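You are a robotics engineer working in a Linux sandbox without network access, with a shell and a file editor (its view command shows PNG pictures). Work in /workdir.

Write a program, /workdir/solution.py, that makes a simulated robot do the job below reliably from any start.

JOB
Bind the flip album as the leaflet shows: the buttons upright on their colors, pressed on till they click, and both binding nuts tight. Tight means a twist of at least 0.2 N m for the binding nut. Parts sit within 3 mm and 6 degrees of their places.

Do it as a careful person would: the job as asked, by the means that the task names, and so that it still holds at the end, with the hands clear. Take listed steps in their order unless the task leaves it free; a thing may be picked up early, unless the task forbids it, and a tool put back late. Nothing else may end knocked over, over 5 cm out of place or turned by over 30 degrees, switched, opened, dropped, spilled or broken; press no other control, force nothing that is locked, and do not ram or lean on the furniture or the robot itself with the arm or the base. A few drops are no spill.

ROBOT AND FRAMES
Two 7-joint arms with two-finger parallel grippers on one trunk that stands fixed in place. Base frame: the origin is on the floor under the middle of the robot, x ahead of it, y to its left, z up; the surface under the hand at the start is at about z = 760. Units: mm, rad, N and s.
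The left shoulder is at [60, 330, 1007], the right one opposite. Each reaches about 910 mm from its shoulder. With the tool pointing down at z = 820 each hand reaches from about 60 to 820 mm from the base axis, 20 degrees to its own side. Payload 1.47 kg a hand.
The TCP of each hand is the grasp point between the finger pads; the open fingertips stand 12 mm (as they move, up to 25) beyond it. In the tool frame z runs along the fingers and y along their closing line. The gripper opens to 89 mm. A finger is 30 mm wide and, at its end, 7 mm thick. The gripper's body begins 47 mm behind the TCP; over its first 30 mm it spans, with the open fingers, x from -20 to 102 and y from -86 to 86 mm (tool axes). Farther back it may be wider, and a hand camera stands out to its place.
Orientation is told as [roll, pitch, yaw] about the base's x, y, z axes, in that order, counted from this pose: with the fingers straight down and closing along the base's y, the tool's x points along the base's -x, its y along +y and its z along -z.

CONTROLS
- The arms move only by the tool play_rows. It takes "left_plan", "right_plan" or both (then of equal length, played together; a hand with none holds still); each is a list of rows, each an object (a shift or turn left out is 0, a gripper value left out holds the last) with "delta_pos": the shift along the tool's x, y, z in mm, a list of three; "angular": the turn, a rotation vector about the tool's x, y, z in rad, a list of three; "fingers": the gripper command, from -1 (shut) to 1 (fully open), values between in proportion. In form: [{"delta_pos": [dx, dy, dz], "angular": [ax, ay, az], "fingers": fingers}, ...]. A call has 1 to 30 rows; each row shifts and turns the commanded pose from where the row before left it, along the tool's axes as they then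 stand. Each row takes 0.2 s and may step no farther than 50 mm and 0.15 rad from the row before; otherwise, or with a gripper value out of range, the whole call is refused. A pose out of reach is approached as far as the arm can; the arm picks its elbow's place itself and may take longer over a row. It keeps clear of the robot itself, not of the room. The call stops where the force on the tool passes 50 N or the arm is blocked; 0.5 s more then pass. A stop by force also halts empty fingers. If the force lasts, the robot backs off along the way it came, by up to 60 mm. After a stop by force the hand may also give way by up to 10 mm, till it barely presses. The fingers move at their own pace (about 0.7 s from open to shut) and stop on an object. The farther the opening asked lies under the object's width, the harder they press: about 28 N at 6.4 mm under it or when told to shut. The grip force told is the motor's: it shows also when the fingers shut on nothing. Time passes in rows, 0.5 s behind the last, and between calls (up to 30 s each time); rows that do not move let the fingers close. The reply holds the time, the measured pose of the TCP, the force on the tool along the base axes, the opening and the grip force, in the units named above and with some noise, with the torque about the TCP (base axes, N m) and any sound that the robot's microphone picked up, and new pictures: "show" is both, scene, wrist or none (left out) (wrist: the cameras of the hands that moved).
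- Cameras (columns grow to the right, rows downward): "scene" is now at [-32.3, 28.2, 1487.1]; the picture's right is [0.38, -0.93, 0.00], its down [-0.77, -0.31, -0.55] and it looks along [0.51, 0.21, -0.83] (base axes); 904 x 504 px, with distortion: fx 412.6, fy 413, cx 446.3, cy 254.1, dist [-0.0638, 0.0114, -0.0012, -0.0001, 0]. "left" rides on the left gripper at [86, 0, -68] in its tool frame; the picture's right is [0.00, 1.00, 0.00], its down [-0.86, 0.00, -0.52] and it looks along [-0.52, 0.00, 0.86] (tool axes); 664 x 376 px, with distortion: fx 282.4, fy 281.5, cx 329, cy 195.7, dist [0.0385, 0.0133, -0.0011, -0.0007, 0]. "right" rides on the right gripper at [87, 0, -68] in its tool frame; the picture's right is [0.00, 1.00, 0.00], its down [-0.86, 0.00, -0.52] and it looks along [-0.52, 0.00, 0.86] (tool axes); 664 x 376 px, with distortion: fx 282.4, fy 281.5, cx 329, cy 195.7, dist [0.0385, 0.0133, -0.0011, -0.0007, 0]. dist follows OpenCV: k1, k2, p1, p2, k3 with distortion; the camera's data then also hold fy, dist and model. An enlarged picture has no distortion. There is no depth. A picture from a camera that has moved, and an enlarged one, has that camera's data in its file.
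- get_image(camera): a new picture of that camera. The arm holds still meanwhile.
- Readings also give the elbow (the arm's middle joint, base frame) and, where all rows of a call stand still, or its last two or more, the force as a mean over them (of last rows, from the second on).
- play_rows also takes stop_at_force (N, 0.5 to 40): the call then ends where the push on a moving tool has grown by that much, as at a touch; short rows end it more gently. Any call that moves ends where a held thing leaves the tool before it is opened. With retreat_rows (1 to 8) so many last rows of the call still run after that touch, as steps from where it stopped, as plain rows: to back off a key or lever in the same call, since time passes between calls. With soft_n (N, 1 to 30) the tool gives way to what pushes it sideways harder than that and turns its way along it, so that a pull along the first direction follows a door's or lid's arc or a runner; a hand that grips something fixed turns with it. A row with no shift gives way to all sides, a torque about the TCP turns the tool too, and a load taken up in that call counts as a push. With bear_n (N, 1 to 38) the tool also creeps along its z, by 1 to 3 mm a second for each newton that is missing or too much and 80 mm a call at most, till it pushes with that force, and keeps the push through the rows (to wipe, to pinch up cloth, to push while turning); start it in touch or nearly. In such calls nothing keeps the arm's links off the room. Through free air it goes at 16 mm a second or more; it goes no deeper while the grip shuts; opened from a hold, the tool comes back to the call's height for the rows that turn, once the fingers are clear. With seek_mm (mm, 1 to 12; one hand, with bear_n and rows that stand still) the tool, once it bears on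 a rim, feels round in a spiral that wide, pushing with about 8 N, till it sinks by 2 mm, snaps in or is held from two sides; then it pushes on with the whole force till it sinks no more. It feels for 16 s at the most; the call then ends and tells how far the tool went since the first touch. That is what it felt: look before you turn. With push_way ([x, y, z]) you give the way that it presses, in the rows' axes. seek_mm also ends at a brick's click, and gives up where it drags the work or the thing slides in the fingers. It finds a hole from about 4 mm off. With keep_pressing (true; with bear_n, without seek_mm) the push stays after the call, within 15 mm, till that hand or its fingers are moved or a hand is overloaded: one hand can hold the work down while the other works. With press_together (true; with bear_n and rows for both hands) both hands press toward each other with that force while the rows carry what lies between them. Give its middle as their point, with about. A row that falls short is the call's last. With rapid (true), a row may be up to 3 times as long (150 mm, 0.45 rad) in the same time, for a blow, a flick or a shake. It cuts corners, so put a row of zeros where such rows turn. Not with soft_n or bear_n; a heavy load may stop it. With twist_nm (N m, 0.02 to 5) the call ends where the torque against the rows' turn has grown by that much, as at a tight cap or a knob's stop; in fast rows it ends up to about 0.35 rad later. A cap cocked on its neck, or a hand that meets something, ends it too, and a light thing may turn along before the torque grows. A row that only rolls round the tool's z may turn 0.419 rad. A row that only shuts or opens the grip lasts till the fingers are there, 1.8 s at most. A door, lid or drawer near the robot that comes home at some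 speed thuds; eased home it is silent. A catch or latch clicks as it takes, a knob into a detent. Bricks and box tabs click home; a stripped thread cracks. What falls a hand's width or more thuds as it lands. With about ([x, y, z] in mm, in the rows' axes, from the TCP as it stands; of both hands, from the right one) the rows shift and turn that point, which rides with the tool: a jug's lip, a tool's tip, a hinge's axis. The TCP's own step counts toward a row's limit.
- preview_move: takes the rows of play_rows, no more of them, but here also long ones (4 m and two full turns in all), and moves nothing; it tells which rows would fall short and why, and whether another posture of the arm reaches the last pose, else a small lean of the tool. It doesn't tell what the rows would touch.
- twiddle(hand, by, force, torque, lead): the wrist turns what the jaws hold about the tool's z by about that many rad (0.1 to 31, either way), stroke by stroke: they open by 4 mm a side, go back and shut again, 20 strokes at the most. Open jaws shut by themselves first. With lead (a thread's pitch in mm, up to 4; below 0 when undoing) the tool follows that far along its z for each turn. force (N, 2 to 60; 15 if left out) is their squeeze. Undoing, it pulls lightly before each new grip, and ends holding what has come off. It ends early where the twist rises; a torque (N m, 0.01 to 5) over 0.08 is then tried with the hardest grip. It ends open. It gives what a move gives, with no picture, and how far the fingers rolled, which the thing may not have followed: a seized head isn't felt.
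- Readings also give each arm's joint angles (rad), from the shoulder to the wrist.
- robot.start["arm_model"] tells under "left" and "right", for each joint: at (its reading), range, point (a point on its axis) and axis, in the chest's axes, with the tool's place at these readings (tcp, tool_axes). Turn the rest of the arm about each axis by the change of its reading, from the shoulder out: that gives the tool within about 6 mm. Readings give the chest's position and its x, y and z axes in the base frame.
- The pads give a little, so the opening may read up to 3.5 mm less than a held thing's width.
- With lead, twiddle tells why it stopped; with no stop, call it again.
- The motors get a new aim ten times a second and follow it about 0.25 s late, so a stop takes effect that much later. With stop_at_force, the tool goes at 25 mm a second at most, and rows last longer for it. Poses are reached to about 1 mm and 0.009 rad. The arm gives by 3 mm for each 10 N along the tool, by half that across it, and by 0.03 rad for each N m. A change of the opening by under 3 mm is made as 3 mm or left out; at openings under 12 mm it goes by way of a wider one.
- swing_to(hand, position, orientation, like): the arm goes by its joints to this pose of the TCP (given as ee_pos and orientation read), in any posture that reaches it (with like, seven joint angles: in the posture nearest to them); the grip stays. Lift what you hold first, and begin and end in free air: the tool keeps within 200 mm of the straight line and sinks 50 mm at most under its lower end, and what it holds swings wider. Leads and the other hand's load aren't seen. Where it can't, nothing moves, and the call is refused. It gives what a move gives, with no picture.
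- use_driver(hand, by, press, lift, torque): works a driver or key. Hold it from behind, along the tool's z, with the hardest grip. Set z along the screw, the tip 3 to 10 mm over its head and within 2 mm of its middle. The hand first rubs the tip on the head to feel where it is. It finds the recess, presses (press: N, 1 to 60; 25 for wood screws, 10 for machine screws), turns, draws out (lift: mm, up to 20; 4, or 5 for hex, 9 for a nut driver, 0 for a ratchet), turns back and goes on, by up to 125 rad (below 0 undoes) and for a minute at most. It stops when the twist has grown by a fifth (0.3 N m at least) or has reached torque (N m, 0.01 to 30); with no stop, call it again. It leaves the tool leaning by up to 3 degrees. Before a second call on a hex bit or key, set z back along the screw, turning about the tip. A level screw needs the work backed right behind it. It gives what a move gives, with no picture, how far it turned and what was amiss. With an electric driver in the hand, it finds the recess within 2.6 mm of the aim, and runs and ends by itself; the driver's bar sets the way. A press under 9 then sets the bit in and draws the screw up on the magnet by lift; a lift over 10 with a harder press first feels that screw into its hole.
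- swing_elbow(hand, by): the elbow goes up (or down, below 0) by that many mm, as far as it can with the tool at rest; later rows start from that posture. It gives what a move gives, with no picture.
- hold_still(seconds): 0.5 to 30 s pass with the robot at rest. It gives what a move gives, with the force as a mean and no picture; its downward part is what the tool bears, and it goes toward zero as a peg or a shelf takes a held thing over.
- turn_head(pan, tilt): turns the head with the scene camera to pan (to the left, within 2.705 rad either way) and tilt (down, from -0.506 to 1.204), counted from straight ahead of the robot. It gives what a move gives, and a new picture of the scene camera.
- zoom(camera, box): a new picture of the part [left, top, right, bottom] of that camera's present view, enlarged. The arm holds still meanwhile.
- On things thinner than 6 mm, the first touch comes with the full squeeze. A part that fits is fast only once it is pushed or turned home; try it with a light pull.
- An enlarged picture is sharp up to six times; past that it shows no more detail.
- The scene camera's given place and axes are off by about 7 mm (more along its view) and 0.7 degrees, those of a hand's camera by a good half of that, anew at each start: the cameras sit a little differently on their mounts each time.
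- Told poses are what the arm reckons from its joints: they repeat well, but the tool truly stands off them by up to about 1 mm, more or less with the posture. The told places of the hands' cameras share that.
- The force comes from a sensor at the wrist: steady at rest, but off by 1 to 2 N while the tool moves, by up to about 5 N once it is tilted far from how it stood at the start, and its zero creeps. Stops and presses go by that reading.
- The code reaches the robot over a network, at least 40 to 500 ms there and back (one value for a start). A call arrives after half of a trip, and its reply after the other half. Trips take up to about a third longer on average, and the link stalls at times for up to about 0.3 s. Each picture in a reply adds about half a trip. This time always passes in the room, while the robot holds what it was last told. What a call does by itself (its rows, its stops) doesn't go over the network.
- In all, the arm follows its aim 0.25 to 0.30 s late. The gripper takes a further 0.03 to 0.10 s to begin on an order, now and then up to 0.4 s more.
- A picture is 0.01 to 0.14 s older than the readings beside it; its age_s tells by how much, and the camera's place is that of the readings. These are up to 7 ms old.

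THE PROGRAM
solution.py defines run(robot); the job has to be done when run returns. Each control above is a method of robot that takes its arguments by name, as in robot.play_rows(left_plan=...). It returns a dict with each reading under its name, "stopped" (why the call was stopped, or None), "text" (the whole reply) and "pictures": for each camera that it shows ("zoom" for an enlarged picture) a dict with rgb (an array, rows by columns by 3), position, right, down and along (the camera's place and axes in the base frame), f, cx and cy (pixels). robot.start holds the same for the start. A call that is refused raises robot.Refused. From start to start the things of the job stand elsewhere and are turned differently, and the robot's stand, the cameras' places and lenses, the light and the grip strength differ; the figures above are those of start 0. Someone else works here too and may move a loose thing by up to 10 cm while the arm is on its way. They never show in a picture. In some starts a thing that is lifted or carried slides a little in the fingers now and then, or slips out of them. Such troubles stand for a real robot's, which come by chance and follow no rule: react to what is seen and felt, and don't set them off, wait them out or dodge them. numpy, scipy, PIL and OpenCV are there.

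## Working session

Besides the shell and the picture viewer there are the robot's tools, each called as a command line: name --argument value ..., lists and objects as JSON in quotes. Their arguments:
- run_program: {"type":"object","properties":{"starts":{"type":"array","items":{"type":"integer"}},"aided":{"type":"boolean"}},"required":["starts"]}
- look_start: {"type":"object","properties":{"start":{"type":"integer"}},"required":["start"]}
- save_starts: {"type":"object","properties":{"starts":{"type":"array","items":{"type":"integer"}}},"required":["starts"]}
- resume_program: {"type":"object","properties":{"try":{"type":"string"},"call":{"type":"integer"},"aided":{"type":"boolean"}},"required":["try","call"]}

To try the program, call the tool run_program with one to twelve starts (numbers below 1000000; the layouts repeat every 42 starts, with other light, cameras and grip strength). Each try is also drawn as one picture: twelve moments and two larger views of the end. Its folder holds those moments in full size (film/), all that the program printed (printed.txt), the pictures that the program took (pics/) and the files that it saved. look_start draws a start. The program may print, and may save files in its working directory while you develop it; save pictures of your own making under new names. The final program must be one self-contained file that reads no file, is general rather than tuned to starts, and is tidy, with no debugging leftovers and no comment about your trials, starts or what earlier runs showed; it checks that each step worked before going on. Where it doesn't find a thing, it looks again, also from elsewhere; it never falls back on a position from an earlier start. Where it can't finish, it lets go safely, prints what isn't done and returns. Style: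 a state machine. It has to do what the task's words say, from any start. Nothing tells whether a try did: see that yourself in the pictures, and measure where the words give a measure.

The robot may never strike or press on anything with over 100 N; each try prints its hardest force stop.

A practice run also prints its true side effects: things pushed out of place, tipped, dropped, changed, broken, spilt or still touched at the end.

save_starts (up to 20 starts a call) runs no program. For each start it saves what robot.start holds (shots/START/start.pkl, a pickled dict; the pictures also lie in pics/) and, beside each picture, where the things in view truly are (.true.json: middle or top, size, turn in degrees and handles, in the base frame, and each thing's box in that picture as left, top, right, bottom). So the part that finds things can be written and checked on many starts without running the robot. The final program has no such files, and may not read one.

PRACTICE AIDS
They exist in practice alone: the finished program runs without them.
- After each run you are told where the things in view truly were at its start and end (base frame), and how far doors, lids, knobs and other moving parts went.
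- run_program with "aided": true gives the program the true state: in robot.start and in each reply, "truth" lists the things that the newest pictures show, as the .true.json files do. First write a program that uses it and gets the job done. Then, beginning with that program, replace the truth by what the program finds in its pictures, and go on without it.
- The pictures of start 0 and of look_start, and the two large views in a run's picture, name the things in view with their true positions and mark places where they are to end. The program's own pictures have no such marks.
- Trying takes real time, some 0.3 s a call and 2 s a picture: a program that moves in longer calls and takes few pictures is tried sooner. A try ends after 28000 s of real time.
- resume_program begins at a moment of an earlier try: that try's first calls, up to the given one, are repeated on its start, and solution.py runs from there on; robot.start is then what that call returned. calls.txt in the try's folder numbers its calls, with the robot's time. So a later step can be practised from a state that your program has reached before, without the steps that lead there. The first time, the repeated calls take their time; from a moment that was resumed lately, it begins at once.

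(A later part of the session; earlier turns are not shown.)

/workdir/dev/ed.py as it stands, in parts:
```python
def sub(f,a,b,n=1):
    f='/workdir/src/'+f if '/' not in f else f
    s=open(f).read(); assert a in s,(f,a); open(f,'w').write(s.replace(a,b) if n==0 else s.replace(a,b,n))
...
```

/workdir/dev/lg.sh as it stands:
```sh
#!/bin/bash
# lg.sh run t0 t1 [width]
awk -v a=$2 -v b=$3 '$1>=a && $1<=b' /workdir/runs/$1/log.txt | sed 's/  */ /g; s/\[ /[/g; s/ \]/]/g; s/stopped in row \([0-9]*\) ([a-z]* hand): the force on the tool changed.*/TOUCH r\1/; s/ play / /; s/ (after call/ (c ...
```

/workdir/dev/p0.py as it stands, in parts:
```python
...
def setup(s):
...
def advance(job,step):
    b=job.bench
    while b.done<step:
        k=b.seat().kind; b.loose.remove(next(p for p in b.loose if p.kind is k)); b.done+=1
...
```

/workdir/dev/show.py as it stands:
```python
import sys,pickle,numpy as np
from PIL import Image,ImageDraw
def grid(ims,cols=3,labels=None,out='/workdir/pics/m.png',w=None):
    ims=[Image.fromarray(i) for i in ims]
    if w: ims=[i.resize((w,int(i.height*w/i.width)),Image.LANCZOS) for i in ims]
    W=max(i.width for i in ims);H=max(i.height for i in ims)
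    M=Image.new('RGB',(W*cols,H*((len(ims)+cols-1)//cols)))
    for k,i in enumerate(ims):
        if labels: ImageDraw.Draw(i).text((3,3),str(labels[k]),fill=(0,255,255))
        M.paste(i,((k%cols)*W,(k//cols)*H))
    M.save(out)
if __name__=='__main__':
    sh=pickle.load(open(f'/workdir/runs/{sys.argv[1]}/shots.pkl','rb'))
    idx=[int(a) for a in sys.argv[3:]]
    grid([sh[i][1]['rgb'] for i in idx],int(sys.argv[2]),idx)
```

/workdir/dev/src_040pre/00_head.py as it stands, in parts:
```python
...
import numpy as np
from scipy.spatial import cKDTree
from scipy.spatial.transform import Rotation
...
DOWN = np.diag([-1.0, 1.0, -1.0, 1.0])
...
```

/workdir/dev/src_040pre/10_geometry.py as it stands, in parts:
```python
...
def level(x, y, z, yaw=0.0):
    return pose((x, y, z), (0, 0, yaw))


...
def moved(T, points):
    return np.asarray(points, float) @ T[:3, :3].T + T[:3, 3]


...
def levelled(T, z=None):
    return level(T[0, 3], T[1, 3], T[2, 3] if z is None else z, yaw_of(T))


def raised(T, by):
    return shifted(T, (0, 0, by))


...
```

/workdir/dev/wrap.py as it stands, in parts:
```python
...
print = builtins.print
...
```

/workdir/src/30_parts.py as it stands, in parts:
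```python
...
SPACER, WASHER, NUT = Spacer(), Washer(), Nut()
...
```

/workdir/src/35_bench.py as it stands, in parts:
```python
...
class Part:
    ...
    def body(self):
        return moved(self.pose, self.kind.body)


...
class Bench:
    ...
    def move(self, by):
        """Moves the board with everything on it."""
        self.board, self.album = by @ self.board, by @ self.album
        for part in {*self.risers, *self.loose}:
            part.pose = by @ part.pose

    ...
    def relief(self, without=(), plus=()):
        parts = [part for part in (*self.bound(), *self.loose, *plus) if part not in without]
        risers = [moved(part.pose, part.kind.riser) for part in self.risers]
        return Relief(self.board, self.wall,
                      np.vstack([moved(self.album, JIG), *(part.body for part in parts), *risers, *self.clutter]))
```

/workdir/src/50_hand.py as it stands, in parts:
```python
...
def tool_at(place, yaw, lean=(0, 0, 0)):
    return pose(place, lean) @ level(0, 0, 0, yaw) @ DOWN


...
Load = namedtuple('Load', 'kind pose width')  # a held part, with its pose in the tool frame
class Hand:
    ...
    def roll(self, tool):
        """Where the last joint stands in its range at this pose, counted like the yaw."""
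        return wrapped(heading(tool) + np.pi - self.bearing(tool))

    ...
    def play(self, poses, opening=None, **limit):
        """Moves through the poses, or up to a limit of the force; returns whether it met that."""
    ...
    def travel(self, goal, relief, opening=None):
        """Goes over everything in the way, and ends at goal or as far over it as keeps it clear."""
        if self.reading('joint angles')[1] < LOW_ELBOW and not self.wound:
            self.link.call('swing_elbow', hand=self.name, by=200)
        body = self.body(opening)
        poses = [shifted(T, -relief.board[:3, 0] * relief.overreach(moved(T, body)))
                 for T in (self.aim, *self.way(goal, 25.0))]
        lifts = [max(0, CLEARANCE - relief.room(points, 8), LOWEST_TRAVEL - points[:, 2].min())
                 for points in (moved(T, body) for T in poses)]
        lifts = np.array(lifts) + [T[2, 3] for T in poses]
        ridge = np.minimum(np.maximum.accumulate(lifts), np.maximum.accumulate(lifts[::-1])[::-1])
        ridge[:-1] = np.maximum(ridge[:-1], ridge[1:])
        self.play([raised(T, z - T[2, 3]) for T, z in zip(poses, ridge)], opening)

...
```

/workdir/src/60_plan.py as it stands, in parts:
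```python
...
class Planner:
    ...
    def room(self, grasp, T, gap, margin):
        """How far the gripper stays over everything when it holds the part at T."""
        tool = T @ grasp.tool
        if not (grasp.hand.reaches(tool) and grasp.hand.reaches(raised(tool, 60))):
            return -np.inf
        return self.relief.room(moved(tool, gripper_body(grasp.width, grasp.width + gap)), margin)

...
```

```bash
cd /workdir; dev/lg.sh 040_start45 280 600 230 | grep -v ' c[0-9]* ' | head -90
```

```text
 281.2 CARRY step 4 (c 151)
 281.2 DROP spacer 14 of 16
 285.2 !! SETBACK the spacer slipped out of the fingers
 285.2 RECOVER step 4 (c 152)
 285.2 SEEK step 4 (c 152)
 290.9 sightings#32 0 of 1 missing ['spacer']
 290.9 fallen#33 spacer 0.65 shift [-13.11 -2.39 18.8] [471.19 248.58 867.78] yaw 1.0 lean [30.8 14.4] | err [24.48 19.1 73.29] true yaw -90.0 tilt 0
 318.9 sightings#34 1 of 1 missing []
 318.9 spacer 0.86 [43.9 -18.4 1.04] yaw -0.8 lean [3.9 0.9] tilt 4
 318.9 CHOOSE step 4 (c 156)
 318.9 LOOK step 4 (c 156)
 322.1 measure#35 spacer 0.84 shift [-0.32 0.98 3.67] tilt 1 [469.27 212.63 770.72] yaw -0.3 lean [-0.1 0.9] | err [0.22 0.63 -1.28] true yaw -90.0 tilt 0
 322.1 CHOOSE step 4 (c 158)
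 322.1 CHOOSE step 4 (c 158)
 322.1 LOOK step 4 (c 158)
 326.0 measure#36 spacer 0.86 shift [0.32 0.1 -1.26] tilt 0 [469.61 212.27 770.71] yaw -0.3 lean [-0.2 -0.1] | err [0.61 0.26 -1.29] true yaw -90.0 tilt 0
 326.0 CHOOSE step 4 (c 160)
 326.0 CHOOSE step 4 (c 160)
 326.0 !! SETBACK there is no way to pick up the spacer
 326.0 RECOVER step 4 (c 160)
 326.0 SEEK step 4 (c 160)
 331.7 sightings#37 0 of 1 missing ['spacer']
 331.7 fallen#38 spacer 0.59 shift [-3.73 -12.17 67.01] [465.89 201.24 838.5] yaw 1.9 lean [-32.4 -0.1] | err [19.9 -31.37 43.97] true yaw -90.0 tilt 0
 358.9 sightings#39 0 of 1 missing ['spacer']
 358.9 fallen#40 spacer 0.63 shift [-3.83 23.1 75.25] [466.9 233.75 846.75] yaw 4.3 lean [23.1 22.3] | err [19.79 3.9 52.21] true yaw -90.0 tilt 0
 358.9 SEARCH step 4 (c 164)
 386.7 sightings#41 0 of 1 missing ['spacer']
 399.6 sightings#45 0 of 1 missing ['spacer']
 403.3 sightings#46 0 of 1 missing ['spacer']
 407.0 sightings#47 0 of 1 missing ['spacer']
 410.7 sightings#48 1 of 1 missing []
 410.7 spacer 0.83 [43.74 -18.35 2.71] yaw -0.0 lean [2. -0.7] tilt 2
 410.7 CHOOSE step 4 (c 180)
 410.7 LOOK step 4 (c 180)
 414.6 measure#49 spacer 0.82 shift [0.76 1.67 -1.01] tilt 0 [469.66 212.53 770.94] yaw -0.2 lean [-0. -0.1] | err [0.67 0.53 -1.06] true yaw -90.0 tilt 0
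 414.6 CHOOSE step 4 (c 182)
 414.6 CHOOSE step 4 (c 182)
 414.6 !! SETBACK there is no way to pick up the spacer
 414.6 RECOVER step 4 (c 182)
 414.6 SEEK step 4 (c 182)
 424.4 sightings#50 0 of 1 missing ['spacer']
 424.4 fallen#51 spacer 0.60 shift [-3.3 20.68 98.36] [466.89 230.98 869.61] yaw 2.0 lean [38.3 10.7] | err [20.37 1.83 75.3] true yaw -90.0 tilt 0
 450.9 sightings#52 0 of 1 missing ['spacer']
 450.9 fallen#53 spacer 0.64 shift [-3.83 -13.41 63.92] [465.46 200.43 835.31] yaw 4.0 lean [-34.3 -7.7] | err [19.84 -32.26 40.86] true yaw -90.0 tilt 0
 450.9 SEARCH step 4 (c 186)
 477.4 sightings#54 0 of 1 missing ['spacer']
 489.6 sightings#58 0 of 1 missing ['spacer']
 493.0 sightings#59 0 of 1 missing ['spacer']
 496.8 sightings#60 0 of 1 missing ['spacer']
 500.6 sightings#61 0 of 1 missing ['spacer']
 504.4 sightings#62 1 of 1 missing []
 504.4 spacer 0.75 [-126.98 148.95 -5.32] yaw 1.2 lean [-2.9 0.] tilt 3
 504.4 CHOOSE step 4 (c 203)
 504.4 LOOK step 4 (c 203)
 508.8 measure#63 spacer 0.49 shift [1.89 4.32 4.94] tilt 4 [302.87 383.48 770.87] yaw 0.4 lean [4.2 -0.] | err [-143.12 152.7 -16.12] true yaw -90.0 tilt 0
 513.0 measure#64 spacer 0.52 shift [-4.92 4.55 12.73] tilt 14 [296.12 383.22 778.57] yaw 5.5 lean [13.8 1.1] | err [-149.94 152.94 -8.34] true yaw -90.0 tilt 0
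 513.0 !! SETBACK the spacer is not where it was seen
 513.0 RECOVER step 4 (c 208)
 513.0 SEEK step 4 (c 208)
 522.4 sightings#65 0 of 1 missing ['spacer']
 522.4 fallen#66 spacer 0.72 shift [1.33 34. 5.82] [304.24 414.33 770.85] yaw -2.6 lean [-20.1 41.1] | err [-143.69 182.38 -15.24] true yaw -90.0 tilt 0
 522.4 CHOOSE step 4 (c 212)
 522.4 LOOK step 4 (c 212)
 546.0 measure#67 spacer 0.51 shift [-5.35 16.07 -24.16] tilt 1 [296.97 429.47 747.59] yaw -0.0 lean [-0.4 0.3] | err [-149.04 198.45 -39.41] true yaw -90.0 tilt 0
 551.1 measure#68 spacer 0.49 shift [-4.01 -4.04 -19.07] tilt 3 [298.29 409.2 752.69] yaw -0.7 lean [2.8 -0.1] | err [-147.71 178.34 -34.31] true yaw -90.0 tilt 0
 551.1 !! SETBACK the spacer is not where it was seen
 551.1 RECOVER step 4 (c 217)
 551.1 SEEK step 4 (c 217)
 556.1 sightings#69 0 of 1 missing ['spacer']
 556.1 fallen#70 spacer 0.70 shift [2.18 23.76 9.68] [306.54 436.98 780.61] yaw 0.7 lean [3.5 43.4] | err [-141.52 206.14 -5.56] true yaw -90.0 tilt 0
 583.2 sightings#71 1 of 1 missing []
 583.2 spacer 0.76 [-122.81 280.29 6.11] yaw 0.0 lean [-0.3 -0.2] tilt 0
 583.2 CHOOSE step 4 (c 222)
 583.2 LOOK step 4 (c 222)
 587.3 measure#72 spacer 0.48 shift [1.36 12.09 -0.49] tilt 1 [302.36 525.86 765.62] yaw 0.2 lean [0.9 -0.] | err [-143.64 294.91 -21.38] true yaw -90.0 tilt 0
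 591.3 measure#73 spacer 0.70 shift [3.33 -5.65 8.18] tilt 0 [304.33 508.19 774.29] yaw 0.3 lean [-0.4 -0.1] | err [-141.67 277.17 -12.71] true yaw -90.0 tilt 0
 591.3 !! SETBACK the spacer is not where it was seen
 591.3 RECOVER step 4 (c 226)
 591.3 SEEK step 4 (c 226)
 595.2 sightings#74 1 of 1 missing []
 595.2 spacer 0.75 [-122.38 256.99 10.79] yaw 1.2 lean [-3.8 -8.1] tilt 9
 595.2 CHOOSE step 4 (c 228)
 595.2 plan spacer left BIND gap 12 w 14 G [-0. -1.86 20.25] yaw 90.0 lean [4.6 -0.] tool [298.48 487.21 790.42] yaw 91.6 lean [0.8 -8.] goal [445.56 230.97 801.91] yaw 0.1 lean [0. 0.] cpu 0.0
 595.2 LOOK step 4 (c 228)
 598.8 measure#75 spacer 0.50 shift [0.32 8.62 7.08] tilt 18 [301.21 496.51 777.26] yaw 1.1 lean [-7.1 -16.5] | err [-143.94 265.14 -9.59] true yaw -90.0 tilt 0
```

```bash
cd /workdir; cat dev/sv.py; ls runs/040_start45 runs/040_start45/film
```

```text
"""sv.py run ids... : draw kept views"""
from lib import *
KINDS={k.name:k for k in [BACK_COVER,*SHEETS,*BUTTONS,SPACER,WASHER,NUT]}
def views(run): return pickle.load(open(f'/workdir/runs/{run}/views.pkl','rb'))
def mk(d):
    v=View.__new__(View); v.rgb=cv2.imdecode(d['jpg'],1); v.hidden=cv2.imdecode(d['hidden'],0); v.camera=d['camera']; v.f=d['f']; v.centre=d['centre']
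    v.size=np.array(v.rgb.shape[1::-1]); v.tone=toned(v.rgb,1.0); return v
def bench_of(d):
    b=Bench(levelled(d['album'],BOARD_Z)); b.album=d['album']; b.done=d['done']; return b
def picture(d,T=None):
    v=mk(d); T=d['T'][1] if T is None else T
    if d['tag']=='mark': im=draw(v,T,lambda _,e:globals()[d['kind']](e))
    elif d['kind']=='chart': im=(255*(v.rgb/255.)**0.7).astype(np.uint8)
    else: im=draw(v,T,lambda _,e:(KINDS[d['kind']].shape if tilt_of(T)>0.7 and KINDS[d['kind']].topples else KINDS[d['kind']].outline)(e))
    im[(v.hidden>0)&(cv2.erode(v.hidden,np.ones((3,3)))==0)]=(255,0,255)
    return im
if __name__=='__main__':
    ims=[]
    for a in sys.argv[1:]:
        if '_' in a: V=views(a)
        else: ims.append(picture(V[int(a)]))
    grid(ims,2)
runs/040_start45:
calls.txt
film
film.png
log.txt
pics
printed.txt
solution.py
views.pkl

runs/040_start45/film:
00_0s.png
01_30s.png
02_64s.png
03_89s.png
04_139s.png
05_173s.png
06_245s.png
07_319s.png
08_476s.png
09_583s.png
10_820s.png
11_919s.png
```

```bash
cd /workdir/dev; export OMP_NUM_THREADS=1; python sv.py 040_start45 32 35 36 66; cd ..; dev/lg.sh 040_start47 300 430 250 | grep -v ' c[0-9]* ' | head -50
```

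```text
 310.1 CARRY step 3 (c 157)
 310.1 DROP cream page 13 of 14
 313.6 !! SETBACK the cream page slipped out of the fingers
 313.6 RECOVER step 3 (c 158)
 313.6 SEEK step 3 (c 158)
 319.1 sightings#30 0 of 1 missing ['cream page']
 319.1 fallen#31 cream page 0.70 shift [7.51 21.56 -60.81] [584.21 130.23 783.67] yaw 1.0 lean [-1.4 -36.8] | err [-0.05 2.28 -1.65] true yaw -89.0 tilt 38
 319.1 CHOOSE step 3 (c 160)
 319.1 LOOK step 3 (c 160)
 331.8 measure#32 cream page 0.72 shift [-0.36 -1.54 -0.04] tilt 38 [583.77 129.01 785.62] yaw 0.5 lean [0.6 -37.7] | err [-0.51 0.99 0.28] true yaw -89.0 tilt 38
 331.8 CHOOSE step 3 (c 162)
 331.8 plan washer left RELAY gap 6 w 17 G [0. 0. 18.96] yaw 180.0 lean [0. 0.] tool [544.84 109.52 797.56] yaw 179.7 lean [0. 0.] goal [695.41 108.78 772.] yaw -0.2 lean [0. 0.] cpu 1.5
 331.8 LOOK step 3 (c 162)
 337.2 measure#33 washer 0.81 shift [0.78 0.17 -0.8] tilt 2 [545.57 109.67 777.8] yaw -0.3 lean [0.5 -1.7] | err [0.62 -0.31 0.] true yaw -90.0 tilt 0
 337.2 CHOOSE step 3 (c 164)
 337.2 CHOOSE step 3 (c 164)
 337.2 LOOK step 3 (c 164)
 339.8 measure#34 cream page 0.69 shift [0.58 -0.76 -0.74] tilt 38 [584.35 128.43 785.38] yaw 0.8 lean [0.2 -37.6] | err [0.07 0.42 0.05] true yaw -89.0 tilt 38
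 339.8 CHOOSE step 3 (c 166)
 339.8 plan washer left RELAY gap 6 w 17 G [0. 0. 18.96] yaw 180.0 lean [0. 0.] tool [545.86 109.67 797.56] yaw 179.7 lean [0. 0.] goal [695.41 108.78 772.] yaw -0.2 lean [0. 0.] cpu 1.4
 339.8 PICK step 3 (c 166)
 353.4 CARRY step 3 (c 172)
 355.6 SET_DOWN step 3 (c 173)
 362.6 CHOOSE step 3 (c 177)
 362.6 plan cream page left BIND gap 6 w 21.2 G [-9. -17.98 25.07] yaw 90.0 lean [-10.3 0.] tool [562.47 110.26 800.86] yaw 87.3 lean [-10.9 -37.3] goal [624.66 80.06 796.4] yaw 0.3 lean [0. 0.] cpu 0.1
 362.6 LOOK step 3 (c 177)
 365.9 measure#35 cream page 0.37 shift [-7.4 -0.66 -4.4] tilt 36 [577.3 127.78 782.] yaw 0.7 lean [-0.3 -36.5] | err [21.05 -0.21 3.69] true yaw -89.0 tilt 21
 369.8 measure#36 cream page 0.28 shift [-9.71 -9.04 -8.6] tilt 35 [575. 119.4 777.81] yaw 2.6 lean [-0.3 -35.3] | err [18.79 -8.59 -0.48] true yaw -89.0 tilt 21
 369.8 !! SETBACK the cream page is not where it was seen
 369.8 RECOVER step 3 (c 181)
 369.8 SEEK step 3 (c 181)
 373.7 sightings#37 1 of 1 missing []
 373.7 cream page 0.69 [-71.03 47.51 -0.94] yaw 0.7 lean [0.6 -13.4] tilt 13
 373.7 CHOOSE step 3 (c 183)
 373.7 LOOK step 3 (c 183)
 377.1 measure#38 cream page 0.62 shift [1.74 0.57 6.03] tilt 13 [556.21 127.49 771.09] yaw 0.7 lean [-0.7 -12.6] | err [0.75 -0.49 -6.86] true yaw -89.0 tilt 21
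 381.0 measure#39 cream page 0.51 shift [-4.09 -3.45 -3.09] tilt 14 [550.37 123.47 761.96] yaw 1.2 lean [-1. -13.6] | err [-5.13 -4.49 -16.] true yaw -89.0 tilt 21
 381.0 !! SETBACK the cream page is not where it was seen
 381.0 RECOVER step 3 (c 187)
 381.0 SEEK step 3 (c 187)
 385.0 sightings#40 1 of 1 missing []
 385.0 cream page 0.69 [-69.89 49.29 5.88] yaw 0.9 lean [0.9 -16.2] tilt 16
 385.0 CHOOSE step 3 (c 189)
 385.0 LOOK step 3 (c 189)
 387.9 measure#41 cream page 0.77 shift [-0.15 -0.51 6.09] tilt 21 [555.39 128.17 777.95] yaw 0.5 lean [0.6 -21.] | err [-0.36 0.15 -0.09] true yaw -89.0 tilt 21
 387.9 CHOOSE step 3 (c 191)
 387.9 plan cream page left BIND gap 12 w 21.2 G [-9. -22. 25.44] yaw 90.0 lean [0. 0.] tool [538.1 105.86 798.32] yaw 90.5 lean [0.6 -21.] goal [624.66 80.06 796.4] yaw 0.3 lean [0. 0.] cpu 0.0
 387.9 PICK step 3 (c 191)
 400.0 !! SETBACK the fingers met something over the cream page
 400.0 RECOVER step 3 (c 194)
```

View /workdir/pics/m.png

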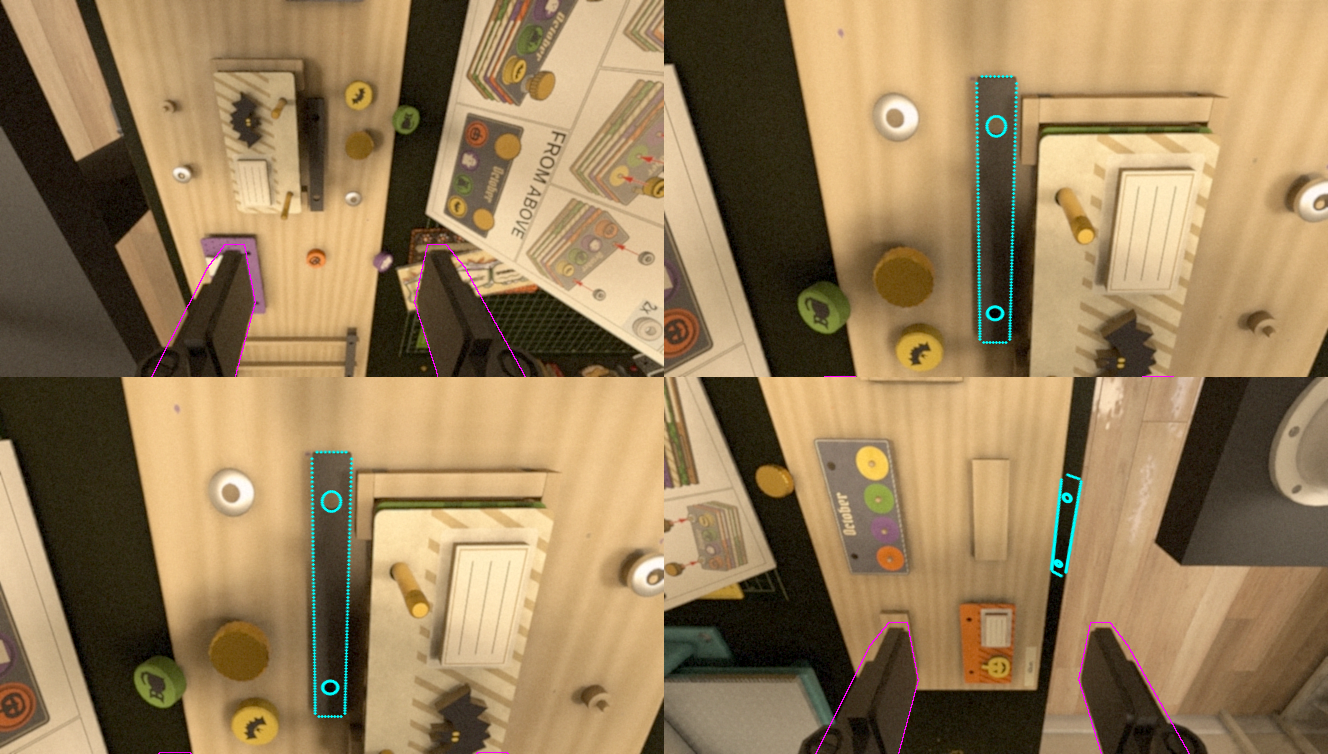

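```bash
cd /workdir; dev/lg.sh 040_start47 339 430 200 | grep -v 'CHOOSE\|RECOVER' | head -70; cd dev; export OMP_NUM_THREADS=1; python sv.py 040_start47 32 33 35 41
```

```text
 339.8 c165 l 4 [564.4 129.2 914.5] [-0. 0. 3.13] F [0.2 0.6 0.2] w 70.0 0.0 
 339.8 measure#34 cream page 0.69 shift [0.58 -0.76 -0.74] tilt 38 [584.35 128.43 785.38] yaw 0.8 lean [0.2 -37.6] | err [0.07 0.42 0.05] true yaw -89.0 tilt 38
 339.8 plan washer left RELAY gap 6 w 17 G [0. 0. 18.96] yaw 180.0 lean [0. 0.] tool [545.86 109.67 797.56] yaw 179.7 lean [0. 0.] goal [695.41 108.78 772.] yaw -0.2 lean [0. 0.] cpu 1.4
 339.8 PICK step 3 (c 166)
 343.9 c167 l 5 [545.4 109.8 826.1] [0. -0. 3.13] F [0. 0.4 0.6] w 22.4 0.1 
 346.4 c168 l 9 3.0 [545.5 109.9 818.2] [0. -0. 3.13] F [-0.2 0.1 0.2] w 22.4 0.0 
 348.7 c169 l 9 3.0 [545.3 109.9 808.2] [0. -0. 3.13] F [0.1 0.5 0.3] w 22.4 0.0 
 351.1 c170 l 9 3.0 [545.2 109.2 797.1] [-0.01 -0. 3.13] F [0. 0.4 0.4] w 22.4 0.0 
 352.1 c171 l 1 [545.2 109.2 797.1] [-0.01 -0. 3.13] F [-0.2 0.3 0.5] w 16.7 15.9 
 353.4 c172 l 3 [544.9 109.6 808.5] [-0.01 -0. 3.13] F [0. 0.4 0.1] w 16.7 15.5 
 353.4 CARRY step 3 (c 172)
 355.6 c173 l 8 [696.7 108.7 818.3] [0. 0.01 3.14] F [0.8 -0.4 1.8] w 16.7 15.3 
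 355.6 SET_DOWN step 3 (c 173)
 357.9 c174 l 8 3.0 [694.9 109.1 796.2] [0. 0. 3.14] F [0.1 0.2 0.4] w 16.7 15.4 thud, thud 
 360.4 c175 l 9 3.0 [694.8 108.9 790.6] [0. 0. 3.13] F [0. 0.3 1.] w 16.7 15.5 TOUCH r9
 361.3 c176 l 1 [694.8 108.9 790.6] [0. 0. 3.13] F [0.3 0.3 0.5] w 21.1 0.0 
 362.6 c177 l 3 [694.6 109.6 814.3] [0. 0. 3.13] F [0. 0.4 0.1] w 21.1 0.1 
 362.6 plan cream page left BIND gap 6 w 21.2 G [-9. -17.98 25.07] yaw 90.0 lean [-10.3 0.] tool [562.47 110.26 800.86] yaw 87.3 lean [-10.9 -37.3] goal [624.66 80.06 796.4] yaw 0.3 lean [0. 0.] cpu 0
 362.6 LOOK step 3 (c 177)
 365.9 c178 l 13 [586.3 148.2 915.7] [0. 0. 1.52] F [0.2 0.4 0.6] w 70.4 0.1 q [0.4 0.3 -0. 1.8 0. 1. -1.3] 
 365.9 measure#35 cream page 0.37 shift [-7.4 -0.66 -4.4] tilt 36 [577.3 127.78 782.] yaw 0.7 lean [-0.3 -36.5] | err [21.05 -0.21 3.69] true yaw -89.0 tilt 21
 369.8 c180 l 13 [566. 129. 915.] [0. -0. 3.1] F [0.1 0.3 0.3] w 70.4 0.0 q [0.6 0.3 -0.3 1.8 0.1 1. 0.3] 
 369.8 measure#36 cream page 0.28 shift [-9.71 -9.04 -8.6] tilt 35 [575. 119.4 777.81] yaw 2.6 lean [-0.3 -35.3] | err [18.79 -8.59 -0.48] true yaw -89.0 tilt 21
 369.8 !! SETBACK the cream page is not where it was seen
 369.8 SEEK step 3 (c 181)
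 373.7 c182 l 12 [585. 148.1 957.1] [0. -0. 1.57] F [-0.1 0.5 0.5] w 70.4 0.0 q [0.4 0.3 -0.1 1.7 0. 1.2 -1.2] 
 373.7 sightings#37 1 of 1 missing []
 373.7 cream page 0.69 [-71.03 47.51 -0.94] yaw 0.7 lean [0.6 -13.4] tilt 13
 373.7 LOOK step 3 (c 183)
 377.1 c184 l 5 [554.4 146.6 883.7] [0. -0. 1.57] F [0.1 0.4 0.4] w 70.4 0.1 
 377.1 measure#38 cream page 0.62 shift [1.74 0.57 6.03] tilt 13 [556.21 127.49 771.09] yaw 0.7 lean [-0.7 -12.6] | err [0.75 -0.49 -6.86] true yaw -89.0 tilt 21
 381.0 c186 l 13 [534.5 126.5 883.4] [0. -0. -3.14] F [0.1 0.6 0.4] w 70.4 0.0 q [0.6 0.3 -0.3 2. 0.1 0.9 0.3] 
 381.0 measure#39 cream page 0.51 shift [-4.09 -3.45 -3.09] tilt 14 [550.37 123.47 761.96] yaw 1.2 lean [-1. -13.6] | err [-5.13 -4.49 -16.] true yaw -89.0 tilt 21
 381.0 !! SETBACK the cream page is not where it was seen
 381.0 SEEK step 3 (c 187)
 385.0 c188 l 13 [565.8 106.8 956.5] [0. 0. -1.57] F [0.1 0.4 0.2] w 70.4 0.1 q [0.8 0.3 -0.4 1.7 0.1 1.2 1.9] 
 385.0 sightings#40 1 of 1 missing []
 385.0 cream page 0.69 [-69.89 49.29 5.88] yaw 0.9 lean [0.9 -16.2] tilt 16
 385.0 LOOK step 3 (c 189)
 387.9 c190 l 4 [555.7 108.5 891.] [0. -0. -1.57] F [-0.1 0.6 0.5] w 70.4 0.0 
 387.9 measure#41 cream page 0.77 shift [-0.15 -0.51 6.09] tilt 21 [555.39 128.17 777.95] yaw 0.5 lean [0.6 -21.] | err [-0.36 0.15 -0.09] true yaw -89.0 tilt 21
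 387.9 plan cream page left BIND gap 12 w 21.2 G [-9. -22. 25.44] yaw 90.0 lean [0. 0.] tool [538.1 105.86 798.32] yaw 90.5 lean [0.6 -21.] goal [624.66 80.06 796.4] yaw 0.3 lean [0. 0.] cpu 0.0
 387.9 PICK step 3 (c 191)
 394.9 c192 l 26 [527.6 105.6 829.4] [-0.36 -0.01 1.59] F [0. 0.5 0.2] w 33.3 0.0 q [0.6 0.2 -0.1 2.3 -0.5 0.3 -0.7] 
 397.5 c193 l 9 3.0 [531.1 105.4 819.7] [-0.36 -0.01 1.58] F [0.2 0.8 0.4] w 33.3 0.1 
 400.0 c194 l 8 3.0 [533.6 105.4 809.5] [-0.36 -0.01 1.58] F [-0.1 0.6 0.6] w 33.3 0.0 TOUCH r8
 400.0 !! SETBACK the fingers met something over the cream page
 401.2 c195 l 3 [533.4 106.1 831.4] [-0.36 -0.01 1.58] F [0. 0.7 0.] w 33.3 0.1 
 401.2 LOOK step 3 (c 195)
 403.3 c196 l 5 [555.1 148. 899.] [-0.01 0.01 1.58] F [0. 0.5 0.2] w 70.4 0.1 
 403.3 measure#42 cream page 0.75 shift [0.2 -0.75 -0.4] tilt 21 [555.59 127.43 777.54] yaw 0.6 lean [0.3 -20.5] | err [-0.14 -0.58 -0.49] true yaw -89.0 tilt 21
 403.3 plan cream page left BIND gap 12 w 21.2 G [-9. -22. 25.44] yaw 90.0 lean [0. 0.] tool [538.48 105.22 798.18] yaw 90.6 lean [0.3 -20.5] goal [624.66 80.06 796.4] yaw 0.3 lean [0. 0.] cpu 0.0
 403.3 PICK step 3 (c 197)
 407.3 c198 l 5 [527.7 105.4 830.] [-0.36 -0. 1.58] F [0.2 0.6 0.] w 33.3 0.0 
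 409.5 c199 l 8 3.0 [530.6 105.4 818.9] [-0.36 -0. 1.59] F [0. 0.7 0.] w 33.3 0.0 
 411.7 c200 l 8 3.0 [534.6 105.6 809.5] [-0.36 -0.01 1.59] F [0. 1.4 1.5] w 33.3 0.0 
 412.8 c201 l 9 3.0 [534.3 105.2 809.5] [-0.36 -0. 1.58] F [-0.4 0.5 0.7] w 33.3 0.2 TOUCH r2
 412.8 !! SETBACK the fingers met something over the cream page
 414.0 c202 l 3 [534.3 105. 831.8] [-0.36 -0. 1.59] F [-0.2 0.7 -0.1] w 33.3 0.0 
 414.0 LOOK step 3 (c 202)
 416.1 c203 l 5 [555.5 147.5 897.4] [0. 0.01 1.58] F [0.4 0.6 0.4] w 70.4 0.1 
 416.1 measure#43 cream page 0.79 shift [-0.03 -0.1 0.14] tilt 21 [555.56 127.33 777.69] yaw 0.7 lean [0.3 -20.6] | err [-0.18 -0.68 -0.35] true yaw -89.0 tilt 21
 416.1 plan cream page left BIND gap 12 w 21.2 G [-9. -22. 25.44] yaw 90.0 lean [0. 0.] tool [538.44 105.13 798.32] yaw 90.7 lean [0.3 -20.6] goal [624.66 80.06 796.4] yaw 0.3 lean [0. 0.] cpu 0.0
 416.1 PICK step 3 (c 204)
 419.3 c205 l 5 [528.8 105.9 829.6] [-0.36 0. 1.59] F [0.4 0.9 0.3] w 33.3 0.1 
 421.7 c206 l 9 3.0 [530.4 105.4 818.5] [-0.36 0. 1.58] F [0. 0.6 0.] w 33.3 0.0 
 424.1 c207 l 9 3.0 [533.7 105.8 809.4] [-0.36 0. 1.58] F [0. 0.8 0.2] w 33.3 0.1 
 425.1 c208 l 8 3.0 [533.9 105.5 809.4] [-0.36 0. 1.58] F [0.1 0.5 0.1] w 33.3 0.1 TOUCH r2
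 425.1 !! SETBACK the fingers met something over the cream page
 426.3 c209 l 3 [533.6 105.4 831.3] [-0.36 0. 1.58] F [0. 0.6 -0.1] w 33.3 0.1 
```

View /workdir/pics/m.png

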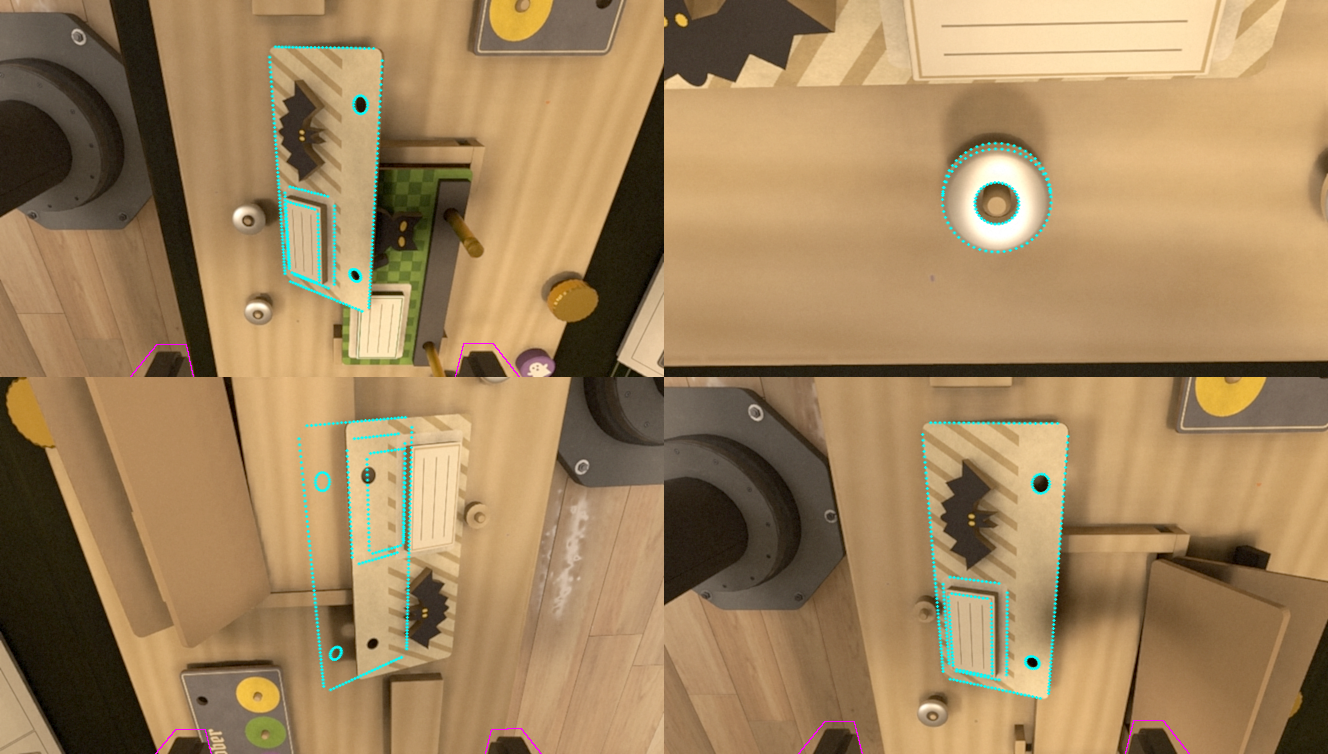

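```bash
cd /workdir; grep -n "^17[2-4]\b" runs/040_start47/calls.txt | cut -c1-900; head -3 runs/040_start47/calls.txt | cut -c1-300
```

```text
172:172 353.4 s play_rows
173:173 355.6 s play_rows
174:174 357.9 s play_rows
1 4.0 s play_rows
2 5.5 s swing_to
3 8.7 s play_rows
```

```bash
cd /workdir/dev; cat lib.py | head -30; cat p5.py | head -60
```

```text
import sys,pickle,glob,time; sys.path.insert(0,'/workdir/dev')
import numpy as np, cv2
from scipy.spatial.transform import Rotation
from scipy import ndimage
from show import grid
np.set_printoptions(precision=2,suppress=True,linewidth=200)
FAINTEST_EDGE=0.8; FAIR_EDGE=3.0; CLEAR_EDGE=5.0
for f in sorted(glob.glob('/workdir/src/[0-9]*.py')): exec(compile(open(f).read(),f,'exec'))
def load(run,name='shots'): return pickle.load(open(f'/workdir/runs/{run}/{name}.pkl','rb'))
def draw(view,T,outline,im=None,col=(0,255,255),gam=0.7):
    im=(255*(view.rgb/255.)**gam).astype(np.uint8) if im is None else im
    P,_=outline(view,moved(np.linalg.inv(T),view.camera[:3,3]))
    for u,v in view.project(moved(T,P)):
        if abs(u)<1e4 and abs(v)<1e4: cv2.circle(im,(int(u*16),int(v*16)),14,col,-1,cv2.LINE_AA,4)
    return im
def desc(T): return f'{T[:3,3]} yaw {np.degrees(yaw_of(T)):.1f} lean {np.degrees(lean_of(T)[:2])}'
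_t=np.arcsin(0.5175)
MOUNT0=pose((86.55,0,-67.5)); MOUNT0[:3,:3]=np.array([[0,1,0],[-np.cos(_t),0,-np.sin(_t)],[-np.sin(_t),0,np.cos(_t)]]).T
def gridded(v,T,half,res,step=10,gam=0.7):
    im=(255*(v.flattened(T,half,res)[0]/255.)**gam).astype(np.uint8)[::-1,::-1].copy(); ov=im.copy(); H,W=im.shape[:2]
    for x in range(-int(half[0]//step)*step,int(half[0])+1,step):
        r=int(round(H//2-x/res)); cv2.line(ov,(0,r),(W,r),(0,255,255),1); cv2.putText(im,str(x),(0,r),0,0.4,(255,255,255))
    for y in range(-int(half[1]//step)*step,int(half[1])+1,step):
        r=int(round(W//2-y/res)); cv2.line(ov,(r,0),(r,H),(0,255,255),1); cv2.putText(im,str(y),(r,12),0,0.4,(255,255,255))
    return cv2.addWeighted(im,0.75,ov,0.25,0)
def C0():
    e=np.load('/workdir/dev/e0.npy'); M=MOUNT0.copy(); M[:3,3]=np.array([86.6,0,-67])+e[:3]+[0,0,1.25]; M[:3,:3]=cv2.Rodrigues(e[3:6])[0]@M[:3,:3]
    N=MOUNT0.copy(); N[:3,3]=[86.6,0,-67]
    return np.linalg.inv(N)@M
from p0 import *
rng=np.random.default_rng(int(sys.argv[1]))
for it in range(int(sys.argv[2])):
    job=setup(0); b=job.bench
    dx,dy=rng.choice([-50,0,50,100,150]),rng.choice([-200,-100,-50,0,50])
    b.move(level(dx,dy,0))
    advance(job,rng.integers(18)); k=b.seat().kind
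    b.loose.remove(next(p for p in b.loose if p.kind is k))
    for tries in range(300):
        T=level(rng.uniform(-100,100),rng.uniform(-160,160),k.depth,rng.uniform(-np.pi,np.pi) if k.round else rng.normal(0,0.1))
        part=Part(k,b.board@T); r=b.relief()
        if r.room(part.body)>-0.5 and (r.room(part.body,10)<-0.5 or not k.round and k is not SPACER): break
    else: continue
    out=f'{k.name[:5]} step {b.done} {dx} {dy} {T[:2,3].round()}:'
    for n in range(7):
        b.loose.append(part); part.seen_by=list(job.hands)
        t0=time.time(); plan=next(filter(None,job.plans([part])),None); dt=time.time()-t0
        b.loose.remove(part)
        if plan is None: out+=f' NONE({dt:.0f}s)'; break
        if plan.part is not part: out+=' OTHER'; break
        g=plan.grasp; h=moved(plan.goal,k.body)[:,2].min()-BOARD_Z
        out+=f' {plan.way} {g.hand.name[0]}[w{g.width:.0f} tip{moved(g.tool,(0,0,fingertip(g.width)))[2]:.1f} {(np.linalg.inv(b.board)@plan.goal)[:2,3].round()} {dt:.0f}s]'
        if plan.way=='bind': break
        part=Part(k,raised(plan.goal,-h))
    print(out,flush=True)
```

```bash
cd /workdir/dev; cat p0.py; cat > t1.py <<'E'
from p0 import *
job=setup(0); b=job.bench
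b.move(level(624.66,80.06,0)@np.linalg.inv(levelled(b.album,0)))
advance(job,3); b.loose=[]
h=job.hand; h.aim=tool_at((544.9,109.6,808.5),3.13)
h.link.now['left_gripper_width']=16.7
h.load=Load(WASHER,np.linalg.inv(level(0,0,18.96,np.pi)@DOWN),17)
h.play=lambda poses,opening=None,**k:[print(T[:3,3], round(b.relief().room(moved(T,h.body())),1)) for T in poses]
h.present_roll=lambda:h.roll(h.aim)
h.travel(tool_at((695.4,108.8,811),3.14),b.relief())
E
OMP_NUM_THREADS=1 python t1.py
```

```text
from lib import *
class R:
    start=pickle.load(open('/workdir/shots/0/start.pkl','rb'))
KINDS={k.name:k for k in [BACK_COVER,*SHEETS,*BUTTONS,SPACER,WASHER,NUT]}
import os
def setup(s):
    job=Job(R)
    if not os.path.exists(f'/tmp/bench{s}.pkl'):
        vs,B,tr=pickle.load(open(f'/tmp/head{s}.pkl','rb'))
        job.bench=b=Bench(B); L=[]
        for g in sightings(job.head_charts(vs,B),b.wanted(),b.bound()):
            _,part,view=g
            if len(part.kind.riser):
                b.risers.append(Part(part.kind, view.slid(levelled(part.pose), RISER_Z + part.kind.depth))); b.loose.append(b.risers[-1])
            else: b.loose.append(settled(g,b.relief(),15))
        pickle.dump((B,[(p.kind.name,p.pose) for p in b.loose]),open(f'/tmp/bench{s}.pkl','wb'))
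    B,L=pickle.load(open(f'/tmp/bench{s}.pkl','rb'))
    job.bench=b=Bench(B)
    for n,T in L:
        b.loose.append(Part(KINDS[n],T))
        if len(KINDS[n].riser): b.risers.append(b.loose[-1])
    return job
def advance(job,step):
    b=job.bench
    while b.done<step:
        k=b.seat().kind; b.loose.remove(next(p for p in b.loose if p.kind is k)); b.done+=1
if __name__=='__main__':
    for s in (0,1,2,3,5,6,7,9,11,12,13,17):
        job=setup(s); b=job.bench
        print(s,np.round(b.board[:2,3]),' | '.join(f'{p.kind.name[:3]} {np.round(moved(np.linalg.inv(b.board),p.pose[:3,3])).astype(int)} t{np.degrees(tilt_of(p.pose)):.0f}' for p in b.loose if not len(p.kind.riser)).replace('  ',' '))
[544.9  109.6  817.56] 12.4
[566.4  109.49 829.56] 38.6
[587.9  109.37 829.56] 10.0
[609.4  109.26 868.86] 49.3
[630.9  109.14 868.86] 10.0
[652.4  109.03 868.86] 10.0
[673.9  108.91 829.56] 38.6
[695.4  108.8  816.96] 26.0
```

```bash
cd /workdir; PYTHONPATH=dev python - <<'E'
from ed import *
sub('50_hand.py',"""        ridge[:-1] = np.maximum(ridge[:-1], ridge[1:])
        self.play([raised(T, z - T[2, 3]) for T, z in zip(poses, ridge)], opening)""","""        heights = [*maximum_filter1d(ridge, 3), ridge[-1]]  # it is up a step early, and stays up a step longer
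        self.play([raised(T, z - T[2, 3]) for T, z in zip([*poses, poses[-1]], heights)], opening)""")
sub('00_head.py',"from scipy.spatial import cKDTree","from scipy.ndimage import maximum_filter1d\nfrom scipy.spatial import cKDTree")
E
cd dev; OMP_NUM_THREADS=1 python t1.py; cd ..; dev/lg.sh 040_start51 915 1010 220 | grep -v 'CHOOSE\|RECOVER' | head -60
```

```text
[544.9  109.6  817.56] 12.4
[566.4  109.49 829.56] 38.6
[587.9  109.37 829.56] 10.0
[609.4  109.26 868.86] 49.3
[630.9  109.14 868.86] 10.0
[652.4  109.03 868.86] 10.0
[673.9  108.91 868.86] 77.9
[695.4  108.8  829.56] 38.6
[695.4  108.8  816.96] 26.0
 916.4 c486 r 9 3.0 [411.6 138.8 849.] [0. -0.01 -1.57] F [-0.2 0.5 1.9] w 22.0 27.5 
 916.4 PRESS step 13 (c 486)
 916.4 measure#104 bat button 0.87 shift [-0. 0.19 0.21] turn [0.11 -0.11 0.05] [411.7 138.93 831.37] yaw 0.1 lean [0.1 -0.3] | err [-0.27 -0.07 -0.63] true yaw -90.0 tilt 1
 921.9 c488 r 11 26.1 [411.6 138.7 847.4] [0. -0.01 -1.57] F [-3.7 -4.3 12.8] w 22.0 27.6 snap q [0.8 0.5 0.2 1.7 -0.1 0.9 -0.6] 
 922.7 c489 r 1 [411.6 138.7 847.4] [0. -0.01 -1.57] F [-0.6 0.1 3.2] w 22.0 27.2 
 923.5 c490 r 1 [411.6 138.7 847.4] [0. -0.01 -1.57] F [-0.1 0.9 1.] w 22.0 27.1 
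 923.5 LET_GO step 13 (c 490)
 924.5 c491 r 1 [411.6 138.7 847.4] [0. -0.01 -1.57] F [-0.1 0.6 0.3] w 26.0 0.0 
 926.0 c492 r 4 [411.6 138.7 876.1] [0. -0.01 -1.57] F [-0.1 0.8 -0.1] w 26.0 0.0 
 926.0 CHECK step 13 (c 492)
 927.4 c493 r 4 [411. 118.2 940.3] [-0. -0. -1.57] F [-0.4 1.2 0.] w 70.4 0.0 
 927.4 measure#105 bat button 0.96 shift [0.28 0.71 -0.17] turn [0.33 0.04 -0.08] [411.6 139.35 830.67] yaw 0.1 lean [0.3 0.] | err [-0.41 0.38 -0.33] true yaw -90.0 tilt 0
 927.4 plan washer right BIND gap 12 w 17 G [0. 0. 18.96] yaw -120.0 lean [0. 0.] tool [344.95 209.29 797.56] yaw -120.0 lean [0. 0.] goal [444.04 220.75 824.43] yaw -44.8 lean [0. 0.] cpu 0.1
 927.4 LOOK step 14 (c 494)
 930.0 c495 r 6 [335.1 191.3 888.8] [0. 0. -2.09] F [0.2 0.8 0.4] w 70.4 0.0 
 930.0 measure#106 washer 0.60 shift [-3.72 -13.16 -1.28] tilt 1 [341.27 196.15 777.32] yaw 0.0 lean [-0.6 1.] | err [1.23 4.13 7.52] true yaw 52.0 tilt 180
 930.0 plan washer right BIND gap 12 w 17 G [0. 0. 18.96] yaw 30.0 lean [0. 0.] tool [341.52 196.64 797.56] yaw 30.0 lean [0. 0.] goal [444.04 220.75 824.43] yaw -44.8 lean [0. 0.] cpu 0.1
 930.0 PICK step 14 (c 496)
 935.3 c497 r 20 [341.4 196.4 826.5] [0. -0.01 0.53] F [0.3 0.8 0.6] w 29.2 0.0 q [0.6 0.7 0.6 1.7 -0.4 0.9 -2.3] 
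 937.7 c498 r 9 3.0 [341.3 196.2 817.5] [0. -0. 0.52] F [-0.4 0.6 0.] w 29.2 0.0 
 940.1 c499 r 9 3.0 [341.1 196.2 807.7] [0. 0.01 0.52] F [0.4 0.5 0.] w 29.2 0.1 
 942.7 c500 r 9 3.0 [341.3 196.6 797.6] [0. 0.01 0.52] F [0.1 1. 0.6] w 29.2 0.5 TOUCH r9
 943.9 c501 r 1 [339.4 198.5 799.1] [0.01 0. 0.53] F [-1. 5.1 0.5] w 10.8 2.4 
 945.3 c502 r 1 [339.2 198.6 799.] [0.01 0. 0.53] F [0. 0.9 0.4] w 29.2 0.1 
 945.3 !! SETBACK the fingers did not get hold of the washer
 946.7 c503 r 4 [341.2 196.2 822.6] [0. 0. 0.53] F [0. 0.5 0.] w 29.6 0.1 
 946.7 plan washer right BIND gap 12 w 17 G [0. 0. 18.96] yaw 120.0 lean [0. 0.] tool [341.52 196.64 797.56] yaw 120.0 lean [0. 0.] goal [444.04 220.75 824.43] yaw 60.2 lean [0. 0.] cpu 0.1
 946.7 LOOK step 14 (c 503)
 953.5 c504 r 30 [332.8 211.6 879.4] [0. 0. 2.79] F [0. 0.2 -0.2] w 69.6 0.1 q [1.2 0.5 -0.1 1.6 0.1 1. 1.4] 
 955.2 c505 r 5 [330.6 214.1 886.8] [-0. 0. 2.09] F [0. 0.9 0.5] w 69.2 0.0 
 955.2 measure#107 washer 0.69 shift [-0.7 -6.99 -12.94] tilt 16 [340.98 189.17 765.59] yaw 0.8 lean [15.2 5.] | err [-1.18 0.65 -4.14] true yaw 53.0 tilt 180
 955.2 LOOK step 14 (c 506)
 961.2 c507 r 2 [330.6 207.3 877.7] [-0. 0. 2.09] F [0.4 1.1 -0.1] w 69.6 0.1 
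 961.2 measure#108 washer 0.64 shift [-0.08 0.46 0.17] tilt 23 [341.08 189.51 765.69] yaw 1.5 lean [19.7 11.] | err [-1.26 1.11 -3.97] true yaw 53.0 tilt 180
 961.2 !! SETBACK there is no way to pick up the washer
 961.2 SEEK step 14 (c 508)
 970.2 c509 r 5 [365. 210.3 956.1] [-0. 0. 1.57] F [0. 1.2 0.5] w 69.6 0.0 
 970.2 sightings#109 1 of 1 missing []
 970.2 washer 0.79 [-84.72 13.31 -9.7] yaw 0.1 lean [-1.9 0.8] tilt 2
 970.2 LOOK step 14 (c 510)
 973.4 c511 r 5 [340.3 212.4 866.4] [-0. 0. 1.57] F [-0.1 0.3 0.2] w 69.6 0.1 
 973.4 measure#110 washer 0.59 shift [0.95 0.62 3.17] tilt 0 [341.31 193.03 759.47] yaw 0.0 lean [0.4 -0.3] | err [-0.68 4.04 -10.33] true yaw 53.0 tilt 180
 974.9 c513 r 3 [334.4 212.2 865.8] [-0. 0. 1.83] F [0.1 0.6 0.2] w 69.6 0.1 
 974.9 measure#111 washer 0.61 shift [-0.07 0.62 3.35] tilt 0 [340.3 193.04 759.65] yaw 0.0 lean [0. -0.] | err [-1.7 4.04 -10.15] true yaw 53.0 tilt 180
 974.9 !! SETBACK there is no way to pick up the washer
 974.9 SEEK step 14 (c 514)
 987.8 c515 r 22 [365. 172.8 956.4] [0. 0. -1.57] F [0.2 0.8 0.1] w 69.6 0.0 q [0.9 0.4 0.1 1.5 -0.1 1.2 -0.5] 
 987.8 sightings#112 0 of 1 missing ['washer']
 993.8 c517 r 24 [365.5 213.4 955.7] [0. 0. 1.57] F [-0.4 1. 0.1] w 69.6 0.1 q [1.3 0.6 -0.3 1.3 0.2 1.3 2.5] 
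 993.8 sightings#113 0 of 1 missing ['washer']
 993.8 SEARCH step 14 (c 518)
 1001.0 c519 r 30 [331.5 -491.7 1058.5] [0. -0.01 0.55] F [0.2 0.8 -0.1] w 69.2 0.0 q [0.6 -0.9 -0.7 2.2 -0.6 1.6 2.7] 
 1002.0 c520 r 2 [329.4 -540.6 1061.9] [0. -0.01 0.48] F [0.1 0.9 -0.2] w 69.6 0.1 
 1003.7 c521 swin r 0 [330.1 -539.9 1059.8] [0. 0. 0.48] F [0. 0.8 -0.2] w 69.6 0.0 
 1003.7 sightings#114 1 of 1 missing []
 1003.7 washer 0.72 [200.94 2.41 2.14] yaw 0.0 lean [10. -8.6] tilt 13
 1003.7 LOOK step 14 (c 526)
```

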